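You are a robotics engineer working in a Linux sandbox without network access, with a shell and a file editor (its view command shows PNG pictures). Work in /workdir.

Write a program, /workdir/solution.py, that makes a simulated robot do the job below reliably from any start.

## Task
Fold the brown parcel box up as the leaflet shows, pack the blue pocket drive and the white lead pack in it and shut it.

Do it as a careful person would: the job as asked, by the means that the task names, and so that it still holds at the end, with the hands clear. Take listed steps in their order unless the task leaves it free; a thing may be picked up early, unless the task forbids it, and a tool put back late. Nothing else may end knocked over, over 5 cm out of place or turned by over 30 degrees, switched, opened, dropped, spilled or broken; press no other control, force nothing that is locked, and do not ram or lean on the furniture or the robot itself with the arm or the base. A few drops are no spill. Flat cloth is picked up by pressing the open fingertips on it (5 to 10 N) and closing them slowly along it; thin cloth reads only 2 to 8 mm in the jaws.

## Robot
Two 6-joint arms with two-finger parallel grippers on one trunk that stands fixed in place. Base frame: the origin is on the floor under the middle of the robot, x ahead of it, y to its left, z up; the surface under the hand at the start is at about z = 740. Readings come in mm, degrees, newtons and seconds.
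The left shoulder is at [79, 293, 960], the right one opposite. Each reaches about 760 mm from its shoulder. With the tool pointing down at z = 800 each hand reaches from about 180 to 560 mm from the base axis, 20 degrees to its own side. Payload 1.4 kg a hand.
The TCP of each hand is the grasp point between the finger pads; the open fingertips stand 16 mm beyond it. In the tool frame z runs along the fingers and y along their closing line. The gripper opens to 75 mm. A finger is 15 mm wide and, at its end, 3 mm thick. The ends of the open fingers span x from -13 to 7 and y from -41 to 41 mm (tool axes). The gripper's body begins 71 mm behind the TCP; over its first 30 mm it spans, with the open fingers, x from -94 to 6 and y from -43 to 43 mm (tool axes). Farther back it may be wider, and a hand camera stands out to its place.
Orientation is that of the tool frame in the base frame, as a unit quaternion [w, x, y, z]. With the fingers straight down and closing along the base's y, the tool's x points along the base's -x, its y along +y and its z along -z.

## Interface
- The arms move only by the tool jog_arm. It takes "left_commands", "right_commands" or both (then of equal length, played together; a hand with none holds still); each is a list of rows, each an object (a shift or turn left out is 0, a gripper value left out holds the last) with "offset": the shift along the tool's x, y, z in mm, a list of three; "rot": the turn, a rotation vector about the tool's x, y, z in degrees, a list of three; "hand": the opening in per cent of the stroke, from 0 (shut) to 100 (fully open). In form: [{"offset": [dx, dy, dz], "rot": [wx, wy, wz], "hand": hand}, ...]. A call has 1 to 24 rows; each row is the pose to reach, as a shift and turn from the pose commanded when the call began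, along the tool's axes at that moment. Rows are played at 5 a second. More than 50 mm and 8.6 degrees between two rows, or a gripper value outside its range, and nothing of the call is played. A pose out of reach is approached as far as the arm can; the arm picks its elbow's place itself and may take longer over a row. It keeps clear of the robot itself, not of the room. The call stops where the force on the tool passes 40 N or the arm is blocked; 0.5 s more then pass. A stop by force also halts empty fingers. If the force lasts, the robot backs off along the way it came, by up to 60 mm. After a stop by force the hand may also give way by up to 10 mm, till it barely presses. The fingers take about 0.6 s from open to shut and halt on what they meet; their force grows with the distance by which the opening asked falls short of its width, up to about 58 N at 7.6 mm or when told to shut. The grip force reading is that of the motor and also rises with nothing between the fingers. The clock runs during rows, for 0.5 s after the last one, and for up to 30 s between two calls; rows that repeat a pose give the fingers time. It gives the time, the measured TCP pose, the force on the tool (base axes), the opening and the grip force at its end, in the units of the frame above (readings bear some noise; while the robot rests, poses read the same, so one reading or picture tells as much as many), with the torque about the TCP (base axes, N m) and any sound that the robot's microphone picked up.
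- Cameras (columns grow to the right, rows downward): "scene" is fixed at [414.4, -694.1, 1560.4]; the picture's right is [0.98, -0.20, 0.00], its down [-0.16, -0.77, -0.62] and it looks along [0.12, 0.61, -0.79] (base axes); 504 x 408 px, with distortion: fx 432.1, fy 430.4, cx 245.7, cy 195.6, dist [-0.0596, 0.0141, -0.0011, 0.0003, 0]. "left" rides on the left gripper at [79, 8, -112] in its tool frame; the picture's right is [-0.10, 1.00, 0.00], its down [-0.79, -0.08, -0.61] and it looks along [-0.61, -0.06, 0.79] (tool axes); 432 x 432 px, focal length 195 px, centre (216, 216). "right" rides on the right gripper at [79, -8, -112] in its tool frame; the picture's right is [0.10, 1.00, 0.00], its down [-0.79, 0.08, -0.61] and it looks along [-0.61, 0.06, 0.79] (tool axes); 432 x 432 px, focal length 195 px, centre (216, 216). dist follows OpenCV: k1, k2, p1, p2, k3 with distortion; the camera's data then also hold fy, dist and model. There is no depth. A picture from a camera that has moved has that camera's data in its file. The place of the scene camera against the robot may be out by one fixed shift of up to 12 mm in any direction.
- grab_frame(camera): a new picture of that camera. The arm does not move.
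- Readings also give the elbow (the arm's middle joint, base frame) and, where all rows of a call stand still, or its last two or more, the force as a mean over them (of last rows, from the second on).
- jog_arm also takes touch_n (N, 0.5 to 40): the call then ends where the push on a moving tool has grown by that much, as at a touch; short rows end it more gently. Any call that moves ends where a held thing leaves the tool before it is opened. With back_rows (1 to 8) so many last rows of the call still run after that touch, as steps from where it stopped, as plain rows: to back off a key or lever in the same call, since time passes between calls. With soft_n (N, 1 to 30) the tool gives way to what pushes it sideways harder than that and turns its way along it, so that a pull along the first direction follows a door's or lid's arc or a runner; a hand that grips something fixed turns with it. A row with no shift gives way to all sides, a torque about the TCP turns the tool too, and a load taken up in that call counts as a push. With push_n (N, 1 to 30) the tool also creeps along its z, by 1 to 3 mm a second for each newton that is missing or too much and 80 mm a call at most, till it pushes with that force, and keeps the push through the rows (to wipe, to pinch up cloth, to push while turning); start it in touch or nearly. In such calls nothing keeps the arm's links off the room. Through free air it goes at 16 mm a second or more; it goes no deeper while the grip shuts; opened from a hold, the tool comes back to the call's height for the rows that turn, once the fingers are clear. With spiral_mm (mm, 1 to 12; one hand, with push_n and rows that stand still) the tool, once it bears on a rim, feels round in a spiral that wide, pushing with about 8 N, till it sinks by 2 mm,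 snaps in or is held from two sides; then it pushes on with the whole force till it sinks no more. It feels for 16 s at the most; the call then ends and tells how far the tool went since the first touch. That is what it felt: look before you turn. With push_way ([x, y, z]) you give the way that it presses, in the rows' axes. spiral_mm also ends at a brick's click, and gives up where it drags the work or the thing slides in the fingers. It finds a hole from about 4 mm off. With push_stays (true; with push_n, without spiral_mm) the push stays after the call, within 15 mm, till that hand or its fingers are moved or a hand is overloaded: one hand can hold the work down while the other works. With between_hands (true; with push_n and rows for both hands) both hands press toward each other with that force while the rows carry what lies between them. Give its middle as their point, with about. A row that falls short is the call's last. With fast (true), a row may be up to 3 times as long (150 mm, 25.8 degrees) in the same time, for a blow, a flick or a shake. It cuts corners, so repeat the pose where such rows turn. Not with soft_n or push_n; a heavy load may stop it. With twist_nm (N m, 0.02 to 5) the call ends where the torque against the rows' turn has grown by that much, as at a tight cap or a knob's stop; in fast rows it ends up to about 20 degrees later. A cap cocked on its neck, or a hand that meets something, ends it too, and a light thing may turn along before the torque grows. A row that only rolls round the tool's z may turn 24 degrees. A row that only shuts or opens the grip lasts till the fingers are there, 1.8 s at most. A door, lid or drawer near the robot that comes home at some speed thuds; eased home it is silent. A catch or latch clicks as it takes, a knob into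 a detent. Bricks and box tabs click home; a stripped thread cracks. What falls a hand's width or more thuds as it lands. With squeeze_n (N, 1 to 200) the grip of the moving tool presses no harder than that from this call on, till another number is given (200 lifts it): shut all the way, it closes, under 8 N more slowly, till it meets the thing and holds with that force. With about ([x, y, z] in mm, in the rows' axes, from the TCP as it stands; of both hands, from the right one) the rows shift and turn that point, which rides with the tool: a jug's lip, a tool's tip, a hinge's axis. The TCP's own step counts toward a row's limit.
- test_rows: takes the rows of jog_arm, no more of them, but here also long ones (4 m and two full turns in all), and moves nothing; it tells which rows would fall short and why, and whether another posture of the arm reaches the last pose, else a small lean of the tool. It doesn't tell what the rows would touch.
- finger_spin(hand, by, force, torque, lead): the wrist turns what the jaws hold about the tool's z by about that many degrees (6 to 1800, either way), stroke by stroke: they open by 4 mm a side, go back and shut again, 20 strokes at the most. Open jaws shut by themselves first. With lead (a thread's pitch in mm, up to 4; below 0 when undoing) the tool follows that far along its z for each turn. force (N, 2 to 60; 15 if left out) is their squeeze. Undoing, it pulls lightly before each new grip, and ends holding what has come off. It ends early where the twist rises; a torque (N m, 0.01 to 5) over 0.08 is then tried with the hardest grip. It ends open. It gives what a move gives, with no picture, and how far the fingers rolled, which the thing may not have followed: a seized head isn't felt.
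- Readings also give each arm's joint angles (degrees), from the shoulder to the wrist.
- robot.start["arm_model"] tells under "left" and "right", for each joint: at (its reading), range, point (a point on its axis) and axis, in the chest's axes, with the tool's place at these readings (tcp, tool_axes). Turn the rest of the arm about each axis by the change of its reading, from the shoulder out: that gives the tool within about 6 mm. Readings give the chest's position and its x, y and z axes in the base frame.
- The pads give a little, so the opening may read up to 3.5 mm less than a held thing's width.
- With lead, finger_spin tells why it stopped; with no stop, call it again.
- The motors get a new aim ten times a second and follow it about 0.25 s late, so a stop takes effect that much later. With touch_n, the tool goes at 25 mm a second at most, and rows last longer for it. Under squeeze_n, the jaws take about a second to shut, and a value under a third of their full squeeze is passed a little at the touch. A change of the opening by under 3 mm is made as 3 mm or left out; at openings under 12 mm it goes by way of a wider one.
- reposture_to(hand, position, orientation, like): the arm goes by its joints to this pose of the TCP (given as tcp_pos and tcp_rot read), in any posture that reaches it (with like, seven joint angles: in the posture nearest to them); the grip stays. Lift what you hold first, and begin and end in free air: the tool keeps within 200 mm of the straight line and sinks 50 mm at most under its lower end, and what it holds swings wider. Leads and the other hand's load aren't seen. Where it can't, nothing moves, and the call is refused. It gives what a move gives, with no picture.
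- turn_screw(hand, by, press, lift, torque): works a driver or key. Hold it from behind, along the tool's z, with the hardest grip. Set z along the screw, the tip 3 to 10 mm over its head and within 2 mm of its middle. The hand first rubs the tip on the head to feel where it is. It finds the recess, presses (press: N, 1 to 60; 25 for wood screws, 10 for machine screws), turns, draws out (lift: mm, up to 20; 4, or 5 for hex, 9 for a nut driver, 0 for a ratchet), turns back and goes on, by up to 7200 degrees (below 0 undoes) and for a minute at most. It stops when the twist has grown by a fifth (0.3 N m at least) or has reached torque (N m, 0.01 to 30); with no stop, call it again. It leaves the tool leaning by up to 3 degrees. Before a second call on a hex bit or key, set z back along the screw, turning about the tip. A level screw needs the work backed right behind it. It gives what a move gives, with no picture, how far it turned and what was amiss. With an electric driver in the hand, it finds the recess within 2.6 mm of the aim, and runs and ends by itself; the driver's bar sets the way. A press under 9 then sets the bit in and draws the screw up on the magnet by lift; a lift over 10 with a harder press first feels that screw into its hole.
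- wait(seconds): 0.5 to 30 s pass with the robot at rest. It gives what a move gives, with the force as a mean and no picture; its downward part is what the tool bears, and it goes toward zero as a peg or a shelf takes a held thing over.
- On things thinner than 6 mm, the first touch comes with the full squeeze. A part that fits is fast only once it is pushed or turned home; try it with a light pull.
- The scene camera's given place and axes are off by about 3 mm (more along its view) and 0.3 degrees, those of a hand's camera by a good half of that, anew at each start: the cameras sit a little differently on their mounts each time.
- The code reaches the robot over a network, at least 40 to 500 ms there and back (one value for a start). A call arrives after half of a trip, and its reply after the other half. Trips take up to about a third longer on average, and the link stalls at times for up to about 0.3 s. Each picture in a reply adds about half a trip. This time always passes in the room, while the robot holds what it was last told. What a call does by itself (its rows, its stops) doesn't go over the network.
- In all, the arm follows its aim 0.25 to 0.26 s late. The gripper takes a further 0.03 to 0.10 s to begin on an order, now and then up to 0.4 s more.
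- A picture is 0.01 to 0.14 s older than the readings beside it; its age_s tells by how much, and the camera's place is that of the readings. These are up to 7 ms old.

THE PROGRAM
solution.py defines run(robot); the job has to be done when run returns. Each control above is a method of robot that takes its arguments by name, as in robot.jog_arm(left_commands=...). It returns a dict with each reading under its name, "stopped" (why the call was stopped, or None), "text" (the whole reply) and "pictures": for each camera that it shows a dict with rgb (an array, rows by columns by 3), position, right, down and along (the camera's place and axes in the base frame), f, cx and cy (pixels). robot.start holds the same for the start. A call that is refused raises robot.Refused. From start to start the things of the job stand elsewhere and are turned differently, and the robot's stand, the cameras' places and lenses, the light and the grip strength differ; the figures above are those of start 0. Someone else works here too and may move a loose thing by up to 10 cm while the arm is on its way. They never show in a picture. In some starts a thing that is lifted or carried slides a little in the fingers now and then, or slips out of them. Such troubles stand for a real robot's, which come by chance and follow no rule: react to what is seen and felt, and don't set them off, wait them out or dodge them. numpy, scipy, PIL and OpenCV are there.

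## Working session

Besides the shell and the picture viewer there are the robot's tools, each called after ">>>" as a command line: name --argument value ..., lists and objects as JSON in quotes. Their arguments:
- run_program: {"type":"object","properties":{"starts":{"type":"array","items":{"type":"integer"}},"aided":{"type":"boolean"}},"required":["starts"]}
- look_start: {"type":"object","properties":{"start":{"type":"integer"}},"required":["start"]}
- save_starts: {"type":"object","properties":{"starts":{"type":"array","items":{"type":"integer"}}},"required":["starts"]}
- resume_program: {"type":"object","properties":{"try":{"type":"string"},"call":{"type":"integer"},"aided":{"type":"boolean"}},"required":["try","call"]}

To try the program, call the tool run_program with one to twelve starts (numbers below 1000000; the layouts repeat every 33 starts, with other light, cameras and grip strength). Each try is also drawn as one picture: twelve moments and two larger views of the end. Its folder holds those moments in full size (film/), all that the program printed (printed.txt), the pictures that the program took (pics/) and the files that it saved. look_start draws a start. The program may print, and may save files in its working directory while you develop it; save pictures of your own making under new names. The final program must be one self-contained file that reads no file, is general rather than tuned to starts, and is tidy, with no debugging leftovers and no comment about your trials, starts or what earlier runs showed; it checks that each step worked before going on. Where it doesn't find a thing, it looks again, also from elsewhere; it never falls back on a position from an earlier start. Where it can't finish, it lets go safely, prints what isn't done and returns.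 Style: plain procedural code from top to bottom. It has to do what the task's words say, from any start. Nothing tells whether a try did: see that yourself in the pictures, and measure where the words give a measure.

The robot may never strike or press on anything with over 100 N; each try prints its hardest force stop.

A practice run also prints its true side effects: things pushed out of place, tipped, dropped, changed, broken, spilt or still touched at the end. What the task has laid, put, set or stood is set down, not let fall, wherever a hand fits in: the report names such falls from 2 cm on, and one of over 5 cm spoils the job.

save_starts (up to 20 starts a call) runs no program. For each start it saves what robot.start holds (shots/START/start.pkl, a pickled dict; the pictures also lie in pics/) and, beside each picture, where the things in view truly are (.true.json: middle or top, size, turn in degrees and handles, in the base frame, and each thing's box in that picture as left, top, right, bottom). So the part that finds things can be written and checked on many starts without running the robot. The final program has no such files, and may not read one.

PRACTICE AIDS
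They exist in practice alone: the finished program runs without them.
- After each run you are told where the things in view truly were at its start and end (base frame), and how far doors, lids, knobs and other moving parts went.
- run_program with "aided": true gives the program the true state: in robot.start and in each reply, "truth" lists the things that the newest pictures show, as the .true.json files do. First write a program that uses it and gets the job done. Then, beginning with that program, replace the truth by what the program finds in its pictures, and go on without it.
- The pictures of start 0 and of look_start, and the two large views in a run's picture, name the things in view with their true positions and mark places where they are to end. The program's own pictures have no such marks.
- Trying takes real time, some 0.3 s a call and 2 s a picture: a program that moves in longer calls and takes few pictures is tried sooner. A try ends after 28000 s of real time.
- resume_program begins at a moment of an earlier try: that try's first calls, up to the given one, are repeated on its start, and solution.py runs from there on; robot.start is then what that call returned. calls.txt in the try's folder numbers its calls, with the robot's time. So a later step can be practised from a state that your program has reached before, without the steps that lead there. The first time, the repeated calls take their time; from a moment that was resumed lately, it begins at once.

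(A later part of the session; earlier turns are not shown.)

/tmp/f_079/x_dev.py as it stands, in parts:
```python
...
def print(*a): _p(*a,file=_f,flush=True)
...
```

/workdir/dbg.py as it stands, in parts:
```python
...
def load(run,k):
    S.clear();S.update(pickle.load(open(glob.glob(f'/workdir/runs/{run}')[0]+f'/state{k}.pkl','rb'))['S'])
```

```bash
cd /workdir && cat f/e_look.py f/f_place.py f/z_run.py
```

```text
# ---------------------------------------------------------------- looking

def camera_at(hand, read, fit):
    return true_pose(hand, read, fit) @ S['camera'][hand] @ frame(fit[14:17], turn(fit[11:14]))


def shoot(camera):
    view = new_view(call('grab_frame', camera=camera)['pictures'][camera])
    if camera == 'scene':
        return dict(view, pose=S['camera']['scene'])
    read = view['pose'] @ inv(S['camera'][camera])
    return dict(view, hand=camera, read=read, pose=camera_at(camera, read, S['fit'][camera]))


def view_from(hand, point, side, height):
    """Takes a picture with the fingers over the point and the camera on that side, or from as near as the arm gets."""
    toward = unit((arm_base(hand) - point) * (1, 1, 0))
    spot = np.array([*point[:2], TABLE + height])
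    options = [touch(spot + shift * toward, tool_axes(unit(side) + swing * toward, lean), jaws=OPEN)
               for shift in (0, 30, 60, 100, 150, 200, -40, -80) for swing in (0, 0.4, 1, 3) for lean in (22, 10, 32)]
    poses = np.array([option['pose'] for option in options])
    margins = np.minimum(reach_margin(hand, poses), clearance(hand, poses) + 3)
    rise(hand, min(height, free_height()))
    travel(hand, options[np.minimum(margins, 4).argmax()])
    return shoot(hand)


def find_blank():
    """Finds the flat blank with the scene camera, looking again with the arms drawn back where it is not clear."""
    box = S['box']
    for hand in (None,) + HANDS:
        if hand:
            park(hand)
        view = shoot('scene')
        box['place'], match = find_anywhere([view], box)
        if match > 0.4 and fit_outline([view], box, (6, 3, 3))[0] > 0.7:
            return view
    raise Failed('the blank was not found')


def calibration_poses(hand, count):
    """Poses from which the hand's camera sees the blank, as unlike one another in their joint angles as can be."""
    B, options = pose_of(S['box']), []
    for aim, swing, lean, roll, distance in lattice((-110, 0, 110, 210), range(0, 360, 30), (-20, 0, 20, 35),
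                                                    (-30, 0, 30), (210, 260)):
        R = turn(Z, swing) @ turn(X, roll) @ tool_axes(X, lean)
        T = frame(at(B, (0, aim, 0)) - R @ (S['camera'][hand][:3, 3] + distance * unit((-0.15, 0, 1))), R)
        if at(T, (0, 0, TIP))[2] > TABLE + 65 and max(T[0, 3] - 20, at(T, WRIST_IN_TOOL)[0]) < min(B[0, 3] + 40, 500):
            options.append(T)
    options = np.array(options)
    across = (-SIDE[hand] * (spread_over(options, TOOL_CORNERS)[..., 1] + 30)).max(1)
    options = options[(reach_margin(hand, options) > 8) & (options[:, 0, 3] > 260) & (across < 255)]
    q = joints_for(hand, options)[0] * (2, 1, 1, 1, 1.5, 0.6)
    chosen = [np.linalg.norm(q - q.mean(0), axis=1).argmin()]
    while len(chosen) < count:
        chosen.append(np.linalg.norm(q[:, None] - q[chosen], axis=2).min(1).argmax())
    chosen[1:] = sorted(chosen[1:], key=lambda k: q[k, 5])
    return [touch(at(T, (-3, 0, TIP)), T[:3, :3], jaws=OPEN) for T in options[chosen]]


def sight_blank(view, rough):
    """The blank's pose as the camera sees it, with the weights of its six parts; None where it is not seen well."""
    blank = dict(S['box'])
    search_place([view], blank, 80 if rough else 24, 12 if rough else 4)
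    match, (V,), slopes = fit_outline([view], blank, (16, 10, 6, 3, 3) if rough else (8, 4, 3), None, 0.01, (5, 15))
    slopes = slopes[:, 3:]
    if match < 0.8 or len(slopes) < 60:
        return None
    spread, axes = np.linalg.eigh(np.linalg.inv(slopes.T @ slopes) * 0.25 + np.diag([0.1**2] * 3 + [0.5**2] * 3))
    return dict(hand=view['hand'], read=view['read'], V=V, weights=(axes / np.sqrt(spread)).T)


def fit_arms(sightings, rough_place):
    """Fits both arms' errors and the blank's place to all sightings of it; gives how badly each one fits."""
    spread = np.concatenate([ARM_SPREAD, ARM_SPREAD, (8, 8, 0.5)])
    mean = np.concatenate([ARM_MEAN, ARM_MEAN, rough_place])

    def parts(x):
        values = mean + x * spread
        return dict(left=values[:17], right=values[17:34]), values[34:]

    def misfit(x):
        fits, place = parts(x)
        errors = []
        for one in sightings:
            E = inv(camera_at(one['hand'], one['read'], fits[one['hand']])) @ on_table(place) @ inv(one['V'])
            errors.append(one['weights'] @ np.concatenate([turn_vector(E[:3, :3]), E[:3, 3]]))
        return np.concatenate(errors + [x])

    start = (np.concatenate([S['fit']['left'], S['fit']['right'], S['box']['place']]) - mean) / spread
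    result = least_squares(misfit, least_squares(misfit, start, max_nfev=3).x, loss='soft_l1', f_scale=2, max_nfev=8)
    S['fit'], S['box']['place'] = parts(result.x)
    return np.linalg.norm(result.fun[:6 * len(sightings)].reshape(-1, 6), axis=1)


def calibrate():
    """Learns where the hands truly are from pictures of the flat blank, which must lie still meanwhile."""
    box, sightings = S['box'], []
    find_blank()
    rough_place = box['place']
    for hand in HANDS[::-1]:
        park(other(hand))
        for waypoint in calibration_poses(hand, 8):
            travel(hand, waypoint)
            known = sum(one['hand'] == hand for one in sightings)
            view = shoot(hand)
            S['views'].append({key: view[key] for key in ('f', 'cx', 'cy', 'hand', 'read', 'table')})
            sighting = sight_blank(view, known < 3)
            if sighting:
                sightings.append(sighting)
                misfits = fit_arms(sightings, rough_place)
        park(hand)
        if sum(one['hand'] == hand for one in sightings) < 5:
            raise Failed(f'the {hand} camera saw too little of the blank')
    blank, view = dict(box, place=rough_place), shoot('scene')
    match = fit_outline([view], blank, (6, 3))[0]
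    if match < 0.6 or np.abs(blank['place'] - rough_place).max() > 4 or misfits.max() > 12:
        raise Failed('the blank was moved')
    S['camera']['scene'] = on_table(box['place']) @ inv(on_table(blank['place'])) @ S['camera']['scene']
    S['views'].append(dict(view, pose=S['camera']['scene']))
    S['calibrated'] = True


def follow_box(views, creases, reach):
    """Updates the box's place and those creases (name: least and greatest angle) from the views, if they fit."""
    box = dict(S['box'], angles=dict(S['box']['angles']))
    search_place(views, box, reach, reach / 3)
    fit_outline(views, box, (5,), {name: 8.0 if name in creases else 2.0 for name in box['angles']})
    box['angles'] = dict(S['box']['angles'])
    for name, (low, high) in creases.items():
        search_crease(views, box, name, low, high)
    match = fit_outline(views, box, (4, 3), {name: 3.0 if name in creases else 1.5 for name in box['angles']})[0]
    if match > 0.78:
        S['box']['place'] = box['place']
        S['box']['angles'].update({name: box['angles'][name] for name in creases})
    return match > 0.78


def view_of_box(hand, y, x=0.0):
    B = pose_of(S['box'])
    return view_from(hand, at(B, (x, y, 0)), B[:3, 1] * (1 if hand == S['back hand'] else -1), free_height())


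def look_at_box(spots, creases=None, aside=0.0):
    """Looks from the spots (hand: y on the box); where the box is not found, from farther off and all around.

    From the middle line a side at 20 degrees looks like one at 50: a view from aside tells them apart."""
    creases = creases or {}
    views = [view_of_box(hand, y, aside) for hand, y in spots.items() if aside]
    views += [view_of_box(hand, y) for hand, y in spots.items()]
    if follow_box(views, creases, 32):
        return
    for hand in HANDS:
        park(hand)
    B = pose_of(S['box'])
    views = [shoot('scene')] + [view_from(hand, B[:3, 3] + 170 * SIDE[hand] * Y, SIDE[hand] * Y, 200) for hand in HANDS]
    search_place(views, S['box'], 130, 45)
    for hand in HANDS:
        park(hand)
    everything = {name: (-5, angle + 20) for name, angle in S['box']['angles'].items() if angle > 5}
    if not follow_box(views[1:] + [view_of_box(hand, y) for hand, y in spots.items()], {**everything, **creases}, 32):
        raise Failed('the box was not made out')


SURVEY = [('left', (420, 330)), ('left', (440, 130)), ('right', (420, -130)), ('right', (420, -400))]


def survey_view(hand, spot):
    return view_from(hand, np.array([*spot, TABLE]), SIDE[hand] * Y, 200)


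def spot_item(item, views):
    """Takes the item's place from the view that shows it best, if one does."""
    place, match = max((find_anywhere([view], item) for view in views), key=lambda found: found[1])
    item['place'] = place if match > 0.55 else None
    return match > 0.55


def find_item(item):
    """Looks for an item, on the table or on the card, from one spot after another."""
    for hand, spot in SURVEY[:2] + [('left', (520, 200)), ('left', (330, 230)), ('left', (420, 0))] + SURVEY[2:]:
        park(other(hand))
        views = [survey_view(hand, spot), shoot('scene')]
        if spot_item(item, [dict(view, table=view['table'] + view['card']) for view in views]):
            return
    raise Failed(f"the {item['name']} was not found")


def chart_table(views):
    """Charts how far each cell is from the table's rim and from what stands on the table."""
    def opened(cells, size):
        return cv2.morphologyEx(cells.astype(np.uint8), cv2.MORPH_OPEN, np.ones((size, size)))

    free = opened(top_view(views, 'table') > 0.7, 5)
    patches = cv2.connectedComponents(free)[1]
    large = (patches > 0) & (np.bincount(patches.ravel())[patches] > 600)
    top = cv2.fillConvexPoly(np.zeros_like(free), cv2.convexHull(cv2.findNonZero(large.astype(np.uint8))), 1)
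    for thing in [S['box']] + S['items']:
        cells = (at(pose_of(thing), thing['points'])[:, :2] - CORNER) / CELL
        for k in range(len(thing['panels'])):
            cv2.fillConvexPoly(free, cv2.convexHull(cells[thing['owner'] == k, ::-1].astype(np.int32)), 1)
    free = opened(cv2.morphologyEx(free, cv2.MORPH_CLOSE, np.ones((9, 9))) & top, 9)
    patches = cv2.connectedComponents(free)[1]
    free = (patches == np.bincount(patches[free > 0]).argmax()).astype(np.uint8)
    in_front, aside = free.cumsum(0) == 0, free.sum(0) <= 25
    for name, inside in (('footing', free), ('room', free | in_front & ~aside), ('air', free | in_front | aside)):
        inward, outward = (cv2.distanceTransform(part, cv2.DIST_L2, 5) for part in (inside, 1 - inside))
        S[name] = (inward - outward) * CELL


def survey():
    """Finds the items and charts the table."""
    for view in S['views']:
        if 'hand' in view:
            view['pose'] = camera_at(view['hand'], view['read'], S['fit'][view['hand']])
    views = []
    for hand, spot in SURVEY:
        park(other(hand))
        views.append(survey_view(hand, spot))
    for item in S['items']:
        if not spot_item(item, views[:2] + S['views'][-1:]):
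            find_item(item)
    chart_table(S['views'] + views)
    S['views'] = []


def charted(name, points):
    cell = np.clip((points[..., :2] - CORNER) / CELL + 0.5, 0, np.array(CELLS) - 1).astype(int)
    return S[name][cell[..., 0], cell[..., 1]]


def clearance(hand, poses):
    """How far the hand and its wrist motor keep from what stands at the back of the table, in steps of 3 mm."""
    wrist = spread_over(poses, WRIST_IN_TOOL[None])
    motor = wrist + 105 * unit((wrist - arm_base(hand)) * (1, 1, 0))
    return (charted('air', np.hstack([spread_over(poses, TOOL_OUTLINE), motor])).min(1) - 32) / 3


def sidestep(hand, T, wanted):
    """The least shift, back or sideways, that gives the hand that clearance."""
    shifts = lattice(range(0, -100, -6), around(90, 6), [0])
    poses = np.tile(T, (len(shifts), 1, 1))
    poses[:, :3, 3] += shifts
    return shifts[(np.linalg.norm(shifts, axis=1) + 12 * np.maximum(wanted - clearance(hand, poses), 0)).argmin()]
# ---------------------------------------------------------------- where the box has to lie

def gap_to(item, points):
    """How far points in the room are from the item, seen from above."""
    return (np.abs(at(inv(pose_of(item)), points)[..., :2]) - item['half']).max(-1)


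def swept_points(job):
    """Points of the box and of the hands during a job (hand: waypoints), in the box's frame."""
    points = [points_of(S['box'])]
    for path in job.values():
        for waypoint in path[::3] + path[-1:]:
            tips = [(0, s * (waypoint['jaws'] / 2 + 5), TIP) for s in MARK]
            points.append(at(waypoint['pose'], np.vstack([TOOL_CORNERS, tips])))
    return np.vstack(points)


def path_margins(places, hand, path):
    """For each place of the box, the hand's least margin of reach along the waypoints."""
    flip = S['box']['flip']
    poses = np.array([point['pose'] for point in path[::3] + path[-1:]]) @ np.diag([1, flip, 1, 1])
    return reach_margin(hand, on_table(places, flip)[:, None] @ poses).min(1)


def headroom(places, poses):
    """For each place of the box, how well a hand that comes down to these poses passes it, in steps of 3 mm."""
    body = np.vstack([TOOL_OUTLINE, WRIST_IN_TOOL, (-45, 0, -70), (0, 35, 0), (0, -35, 0)])
    box = points_of(S['box'])
    high = spread_over(on_table(places, S['box']['flip']), np.vstack([box[box[:, 2] > 15], NONE]))
    offsets = spread_over(poses, body).reshape(-1, 1, 3) - high[:, None]
    offsets[..., 2] = np.maximum(offsets[..., 2], 0)
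    return (np.linalg.norm(offsets, axis=-1).min((1, 2)) - 24) / 3


def job_margins(places, job, items, next_grips=()):
    """For each place of the box, the least margin of a job: in reach, in room, and in table under what is pressed."""
    if len(places) > 400:
        parts = np.array_split(places, len(places) // 400 + 1)
        return np.concatenate([job_margins(part, job, items, next_grips) for part in parts])
    box = S['box']
    B = on_table(places, box['flip'])
    points = swept_points(job)
    spots = spread_over(B, points)
    pressed = [point['point'] for path in job.values() for point in path if point['push'][2] < -7]
    margins = [(charted('room', spots) + 0.3 * points[:, 2] - 6).min(1) / 3,
               (charted('footing', spread_over(B, np.array([NONE, 70 * Y]))).min(1) - 45) / 3]
    margins += [(gap_to(item, spots[:, points[:, 2] < 30]) - 8).min(1) / 3 for item in items if not item['floor']]
    margins += [np.maximum(headroom(places, pose[None]), -2) for pose in next_grips]
    if pressed:
        margins.append(charted('footing', spread_over(B, np.array(pressed))).min(1) / 3 - 2)
    margins += [path_margins(places, hand, path) for hand, path in job.items()]
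    if len(job) > 1:
        margins.append(15 - np.abs(wrapped(places[:, 2] - 90 - 90 * box['flip'])))
    return np.min(margins, 0)


def place_distance(places, place):
    return np.hypot(np.linalg.norm(places[:, :2] - place[:2], axis=1), 3 * wrapped(places[:, 2] - place[2]))


def square_places(swing):
    return lattice(range(300, 530, 8), range(-300, 110, 12), 90 + 90 * S['box']['flip'] + around(swing, 6))


def choose_home(jobs):
    """The place that best suits all the jobs for two hands; one that is clear of the items if there is such."""
    places = square_places(6)
    places = places[np.abs(places[:, 1]) < 140]
    cost = 0.012 * place_distance(places, np.array([390, -80, 90 + 90 * S['box']['flip']]))
    for items in (S['items'], []):
        margins = np.array([job_margins(places, job, items) for job in jobs])
        best = (np.minimum(margins, 5).mean(0) + np.minimum(margins.min(0), 5) - cost).argmax()
        if margins[:, best].min() > 3:
            break
    S['home'] = places[best]


def drag(options, shift, leeway):
    """Presses with the best of the options (hand, waypoint in the room) and slides what lies under the fingers."""
    def worth(option):
        hand, start = option
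        trailing = (at(start['pose'], WRIST_IN_TOOL) - start['point']) @ unit(shift)
        ends = [start, beside(start, shift / 2), beside(start, shift), beside(start, 70 * Z)]
        poses = np.array([end['pose'] for end in ends])
        return min(reach_margin(hand, poses).min(), 6, trailing + 25, (clearance(hand, poses).min() + leeway) / 6,
                   charted('footing', np.array([end['point'] for end in ends])).min() / 6,
                   headroom(S['box']['place'][None], poses)[0] + leeway - 2)

    hand, start = max(options, key=worth)
    if worth((hand, start)) < 0:
        return None
    park(other(hand))
    rise(hand, free_height())
    travel(hand, beside(start, 70 * Z))
    follow_in_room({hand: [beside(start, z * Z) for z in (10, 2)]}, 20)
    path = [beside(start, 2 * Z)] * 2 + [beside(start, shift + 2 * Z)]
    follow_in_room({hand: path}, 12, push_n=5, push_way=(start['pose'][:3, :3].T @ -Z).tolist())
    rise(hand, 70)
    return hand


def drag_blank(place):
    B, shift = pose_of(S['box']), np.array([*(place - S['box']['place'])[:2], 0])
    options = [(hand, touch(at(B, (x, y, CARD)), tool_axes(side * B[:3, 1], lean), jaws=OPEN))
               for lean in (0, 20) for x in (0, -35, 35) for y in (40, 0, 110, 190, -50)
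               for hand in HANDS[::-1] for side in MARK]
    for share in (1, 0.7, 0.4):
        hand = drag(options, 1.3 * share * shift + 18 * unit(shift), 24)
        if hand:
            S['box']['place'] = S['box']['place'] + share * shift
            return hand
    raise Failed('the blank cannot be reached')


def wall_pinches():
    """The ways to take a raised side wall: the hand, its pinch, and its open jaws round the wall."""
    options = []
    for lean, y, s, out in lattice((0, 20), (0, -25, 25), (1, -1), (1, -1)):
        angle, pinch = S['box']['angles']['side' + MARK[s]], touch((s * HALF_X, y, 27), tool_axes(out * Y, lean))
        options += [(hand, pinch, beside(pinch, (30 * s * cos(angle), 0, 0), 38)) for hand in HANDS[::-1] if angle > 40]
    return options


def in_one_go(places):
    """Whether a hand can carry the box to each place without changing its grip."""
    possible = np.zeros(len(places), bool)
    for hand, _, over in wall_pinches():
        path = [over, beside(over, 60 * Z)]
        if path_margins(S['box']['place'][None], hand, path)[0] > 1:
            possible[~possible] = path_margins(places[~possible], hand, path) > 1
    return possible


def carry_box(place):
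    """Pinches a raised side wall and slides the box by it as far toward the place as the arm reaches."""
    box, options = S['box'], []
    change = np.append((place - box['place'])[:2], wrapped(place[2] - box['place'][2]))
    for share in (1, 0.7, 0.4):
        poses = on_table(box['place'] + np.outer(np.linspace(0, share, 8), change), box['flip'])
        for hand, pinch, over in wall_pinches():
            path = [moved(B, beside(pinch, 2 * Z)) for B in poses]
            ends = [[moved(B, beside(over, z * Z)) for z in (60, 0)] for B in poses[[0, -1]]]
            margin = reach_margin(hand, np.array([point['pose'] for point in path + ends[0] + ends[1]])).min()
            options.append((min(margin, 4) + 3 * share, margin, hand, share, path, ends))
    _, margin, hand, share, path, ends = max(options, key=lambda option: option[0])
    if margin < 0:
        raise Failed('the box cannot be reached')
    park(other(hand))
    rise(hand, free_height())
    travel(hand, beside(ends[0][0], Z * (free_height() - 100)))
    follow_in_room({hand: ends[0]}, 25)
    follow_in_room({hand: [beside(path[0], -2 * Z)]}, 10, 2, squeeze_n=200)
    follow_in_room({hand: path + [beside(path[-1], -2 * Z)]}, 20)
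    box['place'] = box['place'] + share * change
    follow_in_room({hand: [beside(path[-1], -2 * Z, 8), ends[1][1], ends[1][1], ends[1][0]]}, 25)
    return hand


def ready_for(jobs, spare=1.5, next_grips=()):
    """Moves the box, if need be, to where one of these jobs can be done, and gives that job's number."""
    box = S['box']
    for moves in range(6):
        here = [job_margins(box['place'][None], job, S['items'], next_grips)[0] for job in jobs]
        if max(here) >= spare:
            break
        walls = max(box['angles']['side+'], box['angles']['side-']) > 40
        places = square_places(42) if walls else lattice(range(290, 530, 8), range(-340, 110, 12), box['place'][2:])
        margins = np.max([job_margins(places, job, S['items'], next_grips) for job in jobs], 0)
        worth = np.minimum(margins, spare + 4.5) + 2 * np.minimum(margins, spare + 1) + 8 * in_one_go(places)
        cost = 0.012 * place_distance(places, S['home']) + 0.006 * place_distance(places, box['place'])
        best = (worth - cost).argmax()
        if margins[best] < max(here) + 1 or moves == 5 or moves and place_distance(places, box['place'])[best] < 9:
            break
        hand = carry_box(places[best]) if walls else drag_blank(places[best])
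        look_at_box({hand: 90 * outward(hand)[1]})
    if max(here) < -3:
        raise Failed('there is no place where the hands reach the box')
    return int(np.minimum(here, spare + 0.5).argmax())


def outward(hand):
    """The way from the box to that hand's side of it, in the box's frame."""
    return Y if hand == S['back hand'] else -Y
# ---------------------------------------------------------------- the job

def begin(robot):
    cameras = {name: new_view(picture)['pose'] for name, picture in robot.start['pictures'].items()}
    poses = {hand: read_pose(robot.start, hand) for hand in HANDS}
    S.clear()
    S.update(robot=robot, reply=robot.start, command=poses, jaws={hand: OPEN for hand in HANDS})
    S.update(trail=[], adrift=set(), clicks=0, stops=0, carrying=False)
    S.update(calibrated=False, fit={hand: ARM_MEAN for hand in HANDS}, views=[], air=np.full(CELLS, 999.0))
    S['camera'] = {'scene': cameras['scene'], **{hand: inv(poses[hand]) @ cameras[hand] for hand in HANDS}}
    S['box'] = new_box()
    S['items'] = [new_item('lead pack', 'white', 100, 50, 20), new_item('pocket drive', 'blue', 98, 54, 17)]


def look_around():
    until('Calibrating the arms', lambda: S['calibrated'], calibrate, 3)
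    survey()
    S['box']['flip'] = 1.0 if cos(S['box']['place'][2]) < 0 else -1.0
    S['front hand'], S['back hand'] = HANDS[::int(S['box']['flip'])]


def clear_the_table():
    jobs = [ear_needs(end, s) for end in MARK for s in MARK] + [front_needs()]
    choose_home(jobs)
    zone = np.vstack([swept_points(job) for job in jobs])
    zone = at(on_table(S['home'], S['box']['flip']), zone[zone[:, 2] < 30])
    for item in sorted(S['items'], key=lambda item: item['place'][0]):
        set_aside(item, zone)


def fold_sides():
    fold_alone('side-', 81.5, 14)
    fold_alone('side+', 81.5, 14)


def fold_ears():
    for end in (-1, 1):
        for s in (1, -1):
            fold_ear(end, s)


def fold_flap_and_wings():
    fold_alone('flap', 55, 10)
    fold_alone('wing+', 88.5, 14)
    fold_alone('wing-', 88.5, 14)


def pack_items():
    for item, s in zip(S['items'], (-1, 1)):
        pack_item(item, s)


STEPS = [look_around, clear_the_table, fold_sides, fold_ears, fold_front, fold_flap_and_wings, raise_back, pack_items,
         shut_lid]


def run(robot):
    begin(robot)
    for k, step in enumerate(STEPS):
        try:
            step()
        except Failed as trouble:
            print(f'Stopped: {trouble}. Not done:', ', '.join(left.__name__.replace('_', ' ') for left in STEPS[k:]))
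            break
    else:
        print('The box is folded, packed and shut.')
    for hand in HANDS:
        with suppress(Failed):
            park(hand)
```

```bash
cd /workdir && cat f/h_items.py f/x_dev.py f/x_e7.py; cat t32.py; cat mk.py
```

```text
# ---------------------------------------------------------------- the items

def grip_on(item, side, lean):
    """The waypoint that takes the item across its width, in the item's frame."""
    return touch((0, 4 * side, item['floor'] + 5 + lean / 10), tool_axes(side * Y, lean), jaws=2 * item['half'][0] + 16)


def choose_grip(item):
    """The best margin of reach, with the hand, the camera's side and the lean that give it."""
    options = []
    for lean in (20, 28, 10, 3):
        for hand in HANDS:
            for side in MARK:
                grip = moved(pose_of(item), grip_on(item, side, lean))
                poses = np.array([beside(grip, z * Z)['pose'] for z in (0, 80)])
                room = np.interp(headroom(S['box']['place'][None], poses)[0], (-8, 1.5, 5), (2.1, 3, 5))
                margin = min(reach_margin(hand, poses).min(), clearance(hand, poses).min() + 2, room)
                options.append((margin, hand, side, lean))
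    return max(options, key=lambda option: option[0])


def follow_item(item, view):
    """Updates the item's place from the view, if it fits; the item may lie on the table or on the card."""
    view = dict(view, table=view['table'] + view['card'])
    for reach in (16, 120):
        trial = dict(item)
        search_place([view], trial, reach, reach / 2)
        if fit_outline([view], trial, (8, 4, 3))[0] > 0.75:
            item['place'] = trial['place']
            return True
    return False


def look_at_item(item):
    hand = min(HANDS, key=lambda hand: np.linalg.norm(arm_base(hand)[:2] - item['place'][:2]) - 100 * SIDE[hand])
    park(other(hand))
    view = view_from(hand, pose_of(item)[:3, 3] + 20 * SIDE[hand] * Y, SIDE[hand] * Y, free_height())
    if not follow_item(item, view):
        find_item(item)


def pull_nearer(item):
    """Lays a fingertip on an item that no grip reaches and draws it toward the middle of the left arm's range.

    Where the box is in the way of that, it moves the box instead."""
    top = pose_of(item)[:3, 3] + item['thick'] * Z
    back = unit((arm_base('left') - top) * (1, 1, 0))
    options = [('left', touch(top, turn(np.cross(Z, back), tilt) @ tool_axes(turn(Z, swing) @ back)))
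               for tilt in (30, 40, 50, 60, 15, 0, -15) for swing in (90, -90)]
    others = np.vstack([at(pose_of(thing), points_of(thing)) for thing in [S['box']] + S['items'] if thing is not item])
    spare = np.minimum(gap_to(item, others) - 1, 8)
    for most, y in lattice((130, 90, 60, 40), (230, 300, 160, 90)):
        shift = np.array([380, y, top[2]]) - top
        shift *= min(most / np.linalg.norm(shift), 1)
        free = all((gap_to(item, others - t * shift) > spare).all() for t in np.linspace(0, 1, 8))
        if free and np.linalg.norm(shift) > 30 and drag(options, shift, 2):
            item['place'] = item['place'] + 0.9 * shift
            return look_at_item(item)
    start = max((start for _, start in options), key=lambda start: min(reach_margin('left', start['pose']), 6))
    ready_for([{}], 8, [beside(start, d * back)['pose'] for d in (0, 60, 120)])


def within_reach(item):
    for _ in range(5):
        if choose_grip(item)[0] > 2:
            break
        look_at_item(item)
        if choose_grip(item)[0] <= 2:
            pull_nearer(item)
    margin, *grip = choose_grip(item)
    if margin < 0:
        raise Failed(f"the {item['name']} cannot be reached")
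    return grip


def take(item, hand, side, lean):
    """Comes over the item, looks where it lies now, and takes it."""
    grip = grip_on(item, side, lean)
    park(other(hand))
    for _ in range(3):
        aim = pose_of(item)
        over = moved(aim, beside(grip, 80 * Z, OPEN))
        rise(hand, free_height())
        travel(hand, above(hand, over, free_height()))
        follow_in_room({hand: [over]})
        if not follow_item(item, shoot(hand)):
            find_item(item)
            raise Failed(f"the {item['name']} lay elsewhere")
        if apart(aim, pose_of(item))[0] < 15:
            break
    grip = moved(pose_of(item), grip)
    if reach_margin(hand, grip['pose']) < 0:
        raise Failed(f"the {item['name']} lay out of that grip's reach")
    follow_in_room({hand: [beside(grip, z * Z) for z in (60, 35, 35, 15, 4, 0)]}, 30)
    follow_in_room({hand: [dict(grip, jaws=0)] * 6}, squeeze_n=25)
    if not -6 < S['reply'][hand + '_finger_gap'] - 2 * item['half'][0] < 3:
        raise Failed(f"the {item['name']} is not rightly in the fingers")


def item_way(item, hand, grip, goal):
    """Waypoints that carry the gripped item to just over the goal, level, and no higher than what it passes needs."""
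    start = pose_of(item)
    spin = bearing(*(goal[:3, :3] @ start[:3, :3].T)[1::-1, 0])
    shares = np.linspace(0, 1, int(np.linalg.norm(goal[:2, 3] - start[:2, 3]) / 20) + 6)
    ways = [[frame(np.append((start + t * (goal - start))[:2, 3], TABLE), turn(Z, t * angle) @ start[:3, :3])
             for t in shares] for angle in (spin, spin - 360 * np.sign(spin))]
    way = max(ways, key=lambda way: reach_margin(hand, np.array([frame(60 * Z) @ T @ grip['pose'] for T in way])).min())
    first, last = clearance(hand, np.array([start, goal]) @ grip['pose'])
    for k, T in enumerate(way):
        T[:3, 3] += sidestep(hand, T @ grip['pose'], min(first + 2 * k, last + 2 * (len(way) - 1 - k), 3))
    own = np.vstack([points_of(item) * (1, 1, 0), at(grip['pose'], TOOL_CORNERS) - 20 * Z])
    others = np.vstack([at(pose_of(thing), points_of(thing)) + thing['thick'] / 2 * Z
                        for thing in [S['box']] + S['items'] if thing is not item])
    heights = []
    for T in way:
        offsets = others - at(T, own)[:, None]
        heights.append(max([18.0, *(offsets[np.linalg.norm(offsets[..., :2], axis=-1) < 35, 2] + 12)]))
    heights = [max(heights[max(k - 1, 0):k + 2]) for k in range(len(way))]
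    return [moved(frame(z * Z) @ T, dict(grip, jaws=0, push=1.5 * Z)) for T, z in zip(way, heights)]


def move_item(item, hand, side, lean, goal):
    """Takes the item and sets it down with its underside's middle at the goal (a frame in the room)."""
    take(item, hand, side, lean)
    grip = grip_on(item, side, lean)
    way = item_way(item, hand, grip, goal)
    end = moved(goal @ frame(-item['floor'] * Z), dict(grip, jaws=0))
    S['carrying'] = True
    follow_in_room({hand: way + [beside(end, (way[-1]['point'] - end['point'])[2] * Z)]}, 25)
    if S['reply'][hand + '_finger_gap'] < item['thick'] / 2:
        forget_trail(hand)
        raise Failed(f"the {item['name']} slipped out of the fingers")
    follow_in_room({hand: [beside(end, 8 * Z), beside(end, 3 * Z), end, dict(end, push=-2 * Z)]}, 15)
    if (hand_now(hand)['point'] - end['point'])[2] > 9:
        raise Failed(f"the {item['name']} did not go down to its place")
    S['carrying'] = False
    jaws = 2 * item['half'][0] + 7
    follow_in_room({hand: [beside(end, z * Z, jaws) for z in (0, 0, 0, 0, 15, 30, 85)]})
    item['place'] = np.array([*goal[:2, 3], bearing(goal[1, 0], goal[0, 0])])


def set_aside(item, zone):
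    """Moves an item that lies in the zone of the work (points in the room) to the nearest free spot outside it."""
    def done():
        return gap_to(item, zone).min() > 14

    def act():
        hand, side, lean = within_reach(item)
        if done():
            return
        places = lattice(range(230, 600, 15), range(60, 440, 15), range(0, 360, 15))
        frames, grip = on_table(places), grip_on(item, side, lean)
        spots = spread_over(frames, points_of(item) * (1.4, 1.1, 0))
        margins = [reach_margin(hand, frame(z * Z) @ frames @ grip['pose']) for z in (0, 80)]
        margins += [charted('footing', spots).min(1) / 2, clearance(hand, frames @ grip['pose'])]
        margins += [(gap_to(rest, spots).min(1) - 15) / 3 for rest in S['items'] if rest is not item]
        busy = np.vstack([zone, at(pose_of(S['box']), points_of(S['box']))])
        margins.append([((np.abs(at(inv(T), busy)[:, :2]) - item['half']).max(1).min() - 20) / 3 for T in frames])
        best = (np.minimum(np.min(margins, 0), 7) - 0.004 * place_distance(places, item['place'])).argmax()
        move_item(item, hand, side, lean, frames[best])

    until(f"Setting the {item['name']} aside", done, act, 4)


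def berth(item, s):
    """Where the item is let down in the box: along that side wall, tipped so that the finger clears the wall."""
    return frame((s * (62 - item['half'][0]), 4, CARD + item['half'][0] * sin(8)), turn(Y, -8 * s))


def packed(item):
    corners = at(inv(pose_of(S['box'])) @ pose_of(item), item['points'])
    return np.abs(corners[:, 0]).max() < 73 and -62 < corners[:, 1].min() and corners[:, 1].max() < 72


def pack_item(item, s):
    box, tried = S['box'], []

    def done():
        if tried:
            hand, y = tried[-1], 40 * outward(tried[-1])[1]
            look_at_box({hand: y})
            if not follow_item(item, view_of_box(hand, y)):
                find_item(item)
            item['floor'] = CARD * (np.abs(at(inv(pose_of(box)), pose_of(item)[:3, 3])[:2]).max() < HALF_Y)
        return packed(item)

    def act():
        hand, side, lean = within_reach(item)
        inside = berth(item, s) @ frame(R=turn(Z, 0 if side * outward(hand)[1] > 0 else 180))
        grip = grip_on(item, side, lean)
        tried.append(hand)
        look_at_box({hand: 40 * outward(hand)[1]})
        job = {hand: [beside(moved(inside, grip), z * Z) for z in (70, 0)]}
        ready_for([job], next_grips=[] if item['floor'] else [moved(pose_of(item), grip)['pose']])
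        move_item(item, hand, side, lean, pose_of(box) @ inside @ np.diag([box['flip'], 1, 1, 1]))
        item['floor'] = CARD

    until(f"Packing the {item['name']}", done, act, 5)
# ---- dev hooks (not part of the final program)
import sys,pickle,time,zlib,base64,traceback,os
np.set_printoptions(suppress=True,linewidth=220,precision=1)
_f=open('out.txt','w');_p=print
def print(*a): _p(*a,file=_f,flush=True)
SHORT={'right side':'side+','left side':'side-','right front ear':'front ear+','left front ear':'front ear-','right back ear':'back ear+','left back ear':'back ear-','front wall':'front','wall top':'top','inner wall':'inner','back wall':'back','lid':'lid','lid flap':'flap','right lid wing':'wing+','left lid wing':'wing-'}
D=dict(looks=[],n=0,calls=[],shots=[],A={},P={},off=np.zeros(3))
def _truth(r):
    for t in r.get('truth') or []:
        if 'now' in t:
            n=SHORT.get(t['name'][17:],t['name'])
            D['A'][n]=t['now']
        elif 'centre' in t: D['P'][t['name']]=np.array([*t['centre'][:2],t['yaw'],t['centre'][2]-740,t.get('tilt',0)])
def TA():
    sw=str.maketrans('+-','-+') if S['box']['flip']<0 else {}
    return {k.translate(sw):v for k,v in D['A'].items()}
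def ab(n): return n.replace('front ear','fe').replace('back ear','be').replace('side','s').replace('wing','w').replace('front','F').replace('inner','I').replace('top','T').replace('back','B').replace('lid','L').replace('flap','fl')
def state_line(only=None): return ' '.join(f'{ab(k)}{v:.0f}' if k[-1] not in '+-' else f'{ab(k)}:{v:.0f}' for k,v in sorted(TA().items()) if abs(v)>1.5 and (only is None or only(k)))
_call=call
def call(name,**a):
    r=_call(name,**a);D['n']+=1;_truth(r)
    if name=='grab_frame':
        D['shots'].append(dict(n=D['n'],cam=a['camera'],pic=r['pictures'][a['camera']],A=TA(),P=dict(D['P']),fit=dict(S['fit']),camera=dict(S['camera']),place=S['box']['place'],angles=dict(S['box']['angles']),flip=S['box']['flip']))
    else:
        fr=sys._getframe(1);who=[]
        while fr:
            if fr.f_code.co_name not in('play','follow','follow_in_room','until','<lambda>','run','<listcomp>','<dictcomp>','_run','w'): who.append(fr.f_code.co_name+':'+str(fr.f_lineno))
            if fr.f_code.co_name=='run': break
            fr=fr.f_back
        B=pose_of(S['box']) if S['box']['place'] is not None else np.eye(4);tips={}
        for h in HANDS:
            if h+'_commands' in a: tips[h]=(at(inv(B),hand_now(h)['point']),B[:3,:3].T@r[h+'_contact_force'],r[h+'_finger_gap'],r[h+'_grasp_force'])
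        odd=[l[:200] for l in r['text'].split('\n') if 'reach' in l or 'stopped' in l or 'heard' in l]
        D['calls'].append(dict(n=D['n'],t=r['time_s'],who=who[:3],tips=tips,A=TA(),P=dict(D['P']),odd=odd,place=S['box']['place']))
        if odd: print('  !!',D['n'],who[:2],odd)
    return r
def perr(thing,name,half=False):
    if name not in D['P']: return ''
    e=thing['place']-D['P'][name][:3]
    e[2]=wrapped(2*(e[2]-90))/2 if half else wrapped(e[2])
    return e
_shoot=shoot
def shoot(c):
    v=_shoot(c);v['n']=D['n'];return v
_follow_box=follow_box
def follow_box(views,creases,reach):
    b=S['box'];D['looks'].append(dict(n=[v['n'] for v in views],creases=dict(creases),reach=reach,place=b['place'],angles=dict(b['angles']),flip=b['flip'],off=D['off'],A=TA(),P=dict(D['P'])))
    ok=_follow_box(views,creases,reach);A=TA()
    print(D['n'],'t%.0f'%S['reply']['time_s'],'look' if ok else 'LOOK FAILED',b['place'].round().astype(int),'err',perr(b,'brown parcel box')-D['off'] if A else '',' '.join(f"{ab(k)}={b['angles'][k]:.0f}({A.get(k,0):.0f})" for k in creases))
    return ok
_fit_arms=fit_arms
def fit_arms(s,r):
    D['mis']=_fit_arms(s,r);D['sight']=s;return D['mis']
_calibrate=calibrate
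def calibrate():
    try: _calibrate()
    finally:
        if D['P']: D['off']=perr(S['box'],'brown parcel box')
        print('calibrated t',S['reply']['time_s'],'off',D['off'],'n',''.join(o['hand'][0] for o in D.get('sight',[])),'mis',D.get('mis',np.zeros(1)).round())
def save_state(k):
    st={key:v for key,v in S.items() if key not in('robot','reply','views','trail')}
    pickle.dump(dict(S=st,k=k,n=D['n'],off=D['off'],t=S['reply']['time_s']),open(f'state{k}.pkl','wb'))
def run(robot):
    RESUME,AT=min(RESUMES,key=lambda r:abs(r[0]-robot.start['time_s']))[1:] if RESUMES else (None,None)
    if RESUME: robot.start=robot.wait(seconds=.5);S.update(robot=robot,reply=robot.start,views=[])
    else: begin(robot)
    _truth(robot.start);k0=0;t0=time.time()
    try:
        if RESUME:
            R=pickle.loads(zlib.decompress(base64.b64decode(RESUME)));S.update(R['S']);S.setdefault('adrift',set());S.setdefault('stops',0);S['trail']=[];k0=R['k'];D['n']=R['n']+1;D['off']=R['off']
            if AT:
                D['n']=AT[0]+1;S['box']['place']=np.array(AT[1][:3])+D['off'];S['box']['angles'].update({k:v for k,v in AT[2].items() if k in S['box']['angles']});S['box']['place'][2]=S['box']['place'][2]%360 if S['box']['flip']>0 else S['box']['place'][2]
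                S['command']={h:read_pose(robot.start,h) for h in HANDS};S['jaws']={h:min(robot.start[h+'_finger_gap'],75) for h in HANDS}
                if AT[3] is not None: k0=AT[3]
        for k,step in enumerate(STEPS):
            if k<k0: continue
            if k>=STOP: break
            save_state(k);print('==',k,step.__name__,'call',D['n'],'t',S['reply']['time_s'],state_line());step()
        else: k+=1;[park(h) for h in HANDS]
        save_state(k);print('END t',S['reply']['time_s'],state_line(),{n[:5]:p for n,p in D['P'].items()})
    except Exception:
        e=sys.exc_info()[1];print('FAILED',e if isinstance(e,Failed) else traceback.format_exc()[-900:],state_line())
    print('real',round(time.time()-t0))
    pickle.dump(D['shots'],open('shots.pkl','wb'));pickle.dump(D['calls'],open('calls.pkl','wb'));pickle.dump(D['looks'],open('looks.pkl','wb'))
def pics(tag,cams=('scene','left','right')):
    ims=[cv2.resize(call('grab_frame',camera=c)['pictures'][c]['rgb'][...,::-1],(600,560)) for c in cams]
    cv2.imwrite(f'e_{tag}.png',np.hstack(ims))
def say(tag):
    B=pose_of(S['box']);r=S['reply']
    print(tag,*[f"{h[0]} {tip_in_box(h)} F{B[:3,:3].T@r[h+'_contact_force']} g{r[h+'_finger_gap']:.0f}" for h in HANDS],state_line(lambda k:k in('front','top','inner')),D['P']['brown parcel box'],S['clicks'])
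def exp():
    front,back=S['front hand'],S['back hand'];S['jaws'].update({front:7.5,back:0})
    way,press,away=tab_press();say('start')
    if S['reply']['time_s']>650:
        pics('a0')
        for k,w in enumerate(away[2:]):
            follow({back:[w]},25);say(f'away{k}');pics(f'a{k+1}')
    else:
        pics('b0')
        for f in (1.0,1.15,1.3):
            p={h:[dict(w,push=w['push']*f) for w in path] for h,path in press.items()}
            follow({h:path[:9] for h,path in p.items()});say(f'press{f}');pics(f'b{f}',('left','right'))
            follow({h:path[9:] for h,path in p.items()});say('rel')
            if S['clicks']: break
    raise Failed('done')
STEPS[4]=exp
# t32.py VARIANT RUNGLOB [filter]: replay the logged looks with a variant of follow_box; errors against truth
exec(open('dbg.py').read())
V=sys.argv[1]
def moved_by(box,creases):
    names=list(box['panels']);m=set(creases)
    for n in names:
        if box['panels'][n][0] in m: m.add(n)
    return [names.index(n) for n in m]
if V!='0':
  def follow_box(views,creases,reach):
    box = dict(S['box'], angles=dict(S['box']['angles']))
    wide=[n for n,(a,b) in creases.items() if b-a>15]
    still=~np.isin(box['owner'],moved_by(box,wide))
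    known=dict(box,**{k:box[k][still] for k in('owner','points','normals')}) if still.mean()>.7 else dict(box)
    search_place(views, known, reach, reach / 3)
    if V=='2': known=dict(box,place=known['place'])
    fit_outline(views, known, (5,), {name: 8.0 if name in creases else 2.0 for name in box['angles']})
    box['place']=known['place']
    for name, (low, high) in creases.items():
        search_crease(views, box, name, low, high)
    match = fit_outline(views, box, (4, 3), {name: 3.0 if name in creases else 1.5 for name in box['angles']})[0]
    if match > 0.78:
        S['box']['place'] = box['place']
        S['box']['angles'].update({name: box['angles'][name] for name in creases})
    return match > 0.78
def mkview(s):
    v=new_view(s['pic']);S['fit']=s['fit'];S['camera']=s['camera'];c=s['cam']
    if c=='scene': return dict(v,pose=S['camera']['scene'])
    read=v['pose']@inv(S['camera'][c]);return dict(v,hand=c,read=read,pose=camera_at(c,read,S['fit'][c]))
out=[]
for d in sorted(glob.glob(f'runs/{sys.argv[2]}')):
    shots={s['n']:s for s in pickle.load(open(d+'/shots.pkl','rb'))};load(d[5:],2)
    for L in pickle.load(open(d+'/looks.pkl','rb')):
        names=[k for k,(a,b) in L['creases'].items() if b-a>15]
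        if not names or names[0][:4] not in('side','wing','flap'): continue
        ns=L['n'] if V=='0' or len(sys.argv)>3 or L['angles'][names[0]]<72 or len(L['n'])!=2 or shots[L['n'][0]]['cam']!=shots[L['n'][1]]['cam'] else L['n'][1:]
        S['box'].update(place=L['place'].copy(),angles=dict(L['angles']),flip=L['flip'])
        ok=follow_box([mkview(shots[n]) for n in ns],L['creases'],L['reach'])
        e=S['box']['place']-L['P']['brown parcel box'][:3]-L['off'];e[2]=wrapped(e[2]);n=names[0]
        out.append((d[5:],ns,n,ok,e,S['box']['angles'][n],L['A'][n]))
pickle.dump(out,open(f'/tmp/b_{V}{len(sys.argv)}.pkl','wb'))
# mk.py [final] [stop=K] [res=RUNDIR:K[:CALL[:STEP]],...] [extra=NAME]: build solution.py from f/
import sys,glob,pickle,zlib,base64,py_compile,re
a=dict(x.split('=') if '=' in x else (x,1) for x in sys.argv[1:])
parts=[p for p in sorted(glob.glob('/workdir/f/*.py')) if '/x_' not in p]
s='\n\n\n'.join(open(p).read().rstrip() for p in parts)+'\n'
if 'final' not in a:
    RS=[]
    for spec in a['res'].split(',') if 'res' in a else []:
        d,k,*more=spec.split(':');d=(glob.glob(f'/workdir/runs/{d}') or glob.glob(f'/workdir/runs/{d}*'))[0]
        raw=open(f'{d}/state{k}.pkl','rb').read();st=pickle.loads(raw);AT=None;t=st['t'];n=st['n']
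        if more:
            n=int(more[0]);c=[c for c in pickle.load(open(d+'/calls.pkl','rb')) if c['n']<=n][-1];t=c['t']
            AT=(n,c['P']['brown parcel box'].tolist(),{k:float(v) for k,v in c['A'].items()},int(more[1]) if more[1:] else None)
        print('resume',d.split('/')[-1],'call',n,'t',t,[l for l in open(d+'/calls.txt') if l.startswith(f"{n} ")])
        RS.append((t,base64.b64encode(zlib.compress(raw)).decode(),AT))
    s+='\n\n'+open('/workdir/f/x_dev.py').read()+f"\nSTOP={a.get('stop',99)}\nRESUMES={RS!r}\n"
    if 'extra' in a: s+=open(f"/workdir/f/x_{a['extra']}.py").read()
open('/workdir/solution.py','w').write(s);py_compile.compile('/workdir/solution.py',doraise=True)
```

```bash
cd /workdir && cat > t33.py <<'E'
import pickle,numpy as np,sys
np.set_printoptions(suppress=True,linewidth=200,precision=1)
for f in sys.argv[1:]:
    R=pickle.load(open(f'/tmp/b_{f}.pkl','rb'))
    print(f,len(R),'fail',sum(not r[3] for r in R))
    for kind in('side','wing','flap'):
        for lo,hi in((-5,35),(35,62),(62,76),(76,110)):
            s=[r for r in R if r[2][:4]==kind and lo<=r[6]<hi and r[3]]
            if not s: continue
            e=np.array([r[5]-r[6] for r in s]);p=np.array([np.hypot(*r[4][:2]) for r in s])
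            print(f'  {kind} {lo}-{hi} n{len(s)} mean {e.mean():.1f} sd {e.std():.1f} min {e.min():.1f} max {e.max():.1f} | place {p.mean():.1f} max {p.max():.1f} | nviews',np.bincount([len(r[1]) for r in s]))
E
python3 t33.py 03 14 24; ls -la /tmp/b_*.pkl
```

```text
03 272 fail 0
  side -5-35 n64 mean 0.1 sd 1.3 min -2.0 max 2.7 | place 1.3 max 3.0 | nviews [ 0 14 50]
  side 35-62 n9 mean 1.6 sd 0.3 min 1.1 max 2.1 | place 0.9 max 2.6 | nviews [0 0 9]
  side 62-76 n32 mean 1.1 sd 0.8 min -2.7 max 1.8 | place 1.1 max 2.7 | nviews [ 0  0 31  1]
  side 76-110 n42 mean 2.0 sd 2.5 min -0.5 max 10.2 | place 1.5 max 8.7 | nviews [ 0 23 18  1]
  wing -5-35 n28 mean 1.0 sd 0.9 min -1.6 max 2.7 | place 1.2 max 2.4 | nviews [ 0  0 28]
  wing 35-62 n18 mean 0.8 sd 0.9 min -1.2 max 2.8 | place 1.2 max 2.4 | nviews [ 0  0 18]
  wing 62-76 n19 mean 0.4 sd 0.6 min -1.2 max 1.3 | place 1.2 max 2.4 | nviews [ 0  0 19]
  wing 76-110 n21 mean 0.3 sd 0.9 min -1.0 max 1.9 | place 1.4 max 2.9 | nviews [ 0  5 16]
  flap -5-35 n10 mean -0.1 sd 0.6 min -1.3 max 0.8 | place 2.0 max 3.2 | nviews [ 0 10]
  flap 35-62 n11 mean -0.1 sd 0.8 min -1.1 max 1.3 | place 1.6 max 3.9 | nviews [ 0 10  1]
  flap 62-76 n18 mean -5.1 sd 3.4 min -12.1 max -2.0 | place 1.5 max 4.0 | nviews [0 9 9]
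14 272 fail 0
  side -5-35 n64 mean 0.1 sd 1.3 min -2.0 max 2.8 | place 1.3 max 3.0 | nviews [ 0 14 50]
  side 35-62 n9 mean 1.6 sd 0.6 min 0.3 max 2.3 | place 0.9 max 2.6 | nviews [0 0 9]
  side 62-76 n32 mean 1.0 sd 0.8 min -2.6 max 1.7 | place 1.1 max 2.6 | nviews [ 0  0 31  1]
  side 76-110 n42 mean 1.4 sd 2.0 min -0.6 max 12.7 | place 1.1 max 7.6 | nviews [ 0 23 18  1]
  wing -5-35 n28 mean 0.9 sd 1.1 min -1.6 max 3.0 | place 1.1 max 2.4 | nviews [ 0  0 28]
  wing 35-62 n18 mean 0.8 sd 1.0 min -1.2 max 2.8 | place 1.2 max 2.4 | nviews [ 0  0 18]
  wing 62-76 n19 mean 0.4 sd 0.6 min -1.3 max 1.5 | place 1.2 max 2.4 | nviews [ 0  0 19]
  wing 76-110 n21 mean 0.5 sd 0.9 min -0.9 max 2.0 | place 1.4 max 3.1 | nviews [ 0  5 16]
  flap -5-35 n10 mean -0.2 sd 0.6 min -1.4 max 0.6 | place 2.0 max 3.2 | nviews [ 0 10]
  flap 35-62 n11 mean -0.0 sd 0.8 min -1.0 max 1.3 | place 1.6 max 3.8 | nviews [ 0 10  1]
  flap 62-76 n18 mean -4.7 sd 3.4 min -11.8 max -1.7 | place 1.5 max 3.8 | nviews [0 9 9]
24 272 fail 0
  side -5-35 n64 mean 0.1 sd 1.3 min -2.0 max 2.7 | place 1.3 max 2.9 | nviews [ 0 14 50]
  side 35-62 n9 mean 1.6 sd 0.5 min 0.7 max 2.1 | place 0.9 max 2.6 | nviews [0 0 9]
  side 62-76 n32 mean 1.1 sd 0.8 min -2.7 max 1.8 | place 1.1 max 2.6 | nviews [ 0  0 31  1]
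  side 76-110 n42 mean 1.8 sd 2.1 min -0.5 max 9.9 | place 1.5 max 8.7 | nviews [ 0 23 18  1]
  wing -5-35 n28 mean 1.0 sd 0.9 min -1.6 max 2.9 | place 1.2 max 2.4 | nviews [ 0  0 28]
  wing 35-62 n18 mean 0.8 sd 1.0 min -1.2 max 2.8 | place 1.2 max 2.4 | nviews [ 0  0 18]
  wing 62-76 n19 mean 0.4 sd 0.6 min -1.2 max 1.3 | place 1.2 max 2.4 | nviews [ 0  0 19]
  wing 76-110 n21 mean 0.4 sd 0.9 min -1.0 max 1.9 | place 1.4 max 2.9 | nviews [ 0  5 16]
  flap -5-35 n10 mean -0.2 sd 0.5 min -1.3 max 0.4 | place 2.0 max 3.2 | nviews [ 0 10]
  flap 35-62 n11 mean -0.1 sd 0.8 min -1.0 max 1.3 | place 1.6 max 4.0 | nviews [ 0 10  1]
  flap 62-76 n18 mean -4.6 sd 3.4 min -11.9 max -1.3 | place 1.5 max 3.8 | nviews [0 9 9]
-rw-r--r-- 1 agent agent 32525 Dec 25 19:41 /tmp/b_03.pkl
-rw-r--r-- 1 agent agent 32525 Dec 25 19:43 /tmp/b_14.pkl
-rw-r--r-- 1 agent agent 32525 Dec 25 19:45 /tmp/b_24.pkl
```

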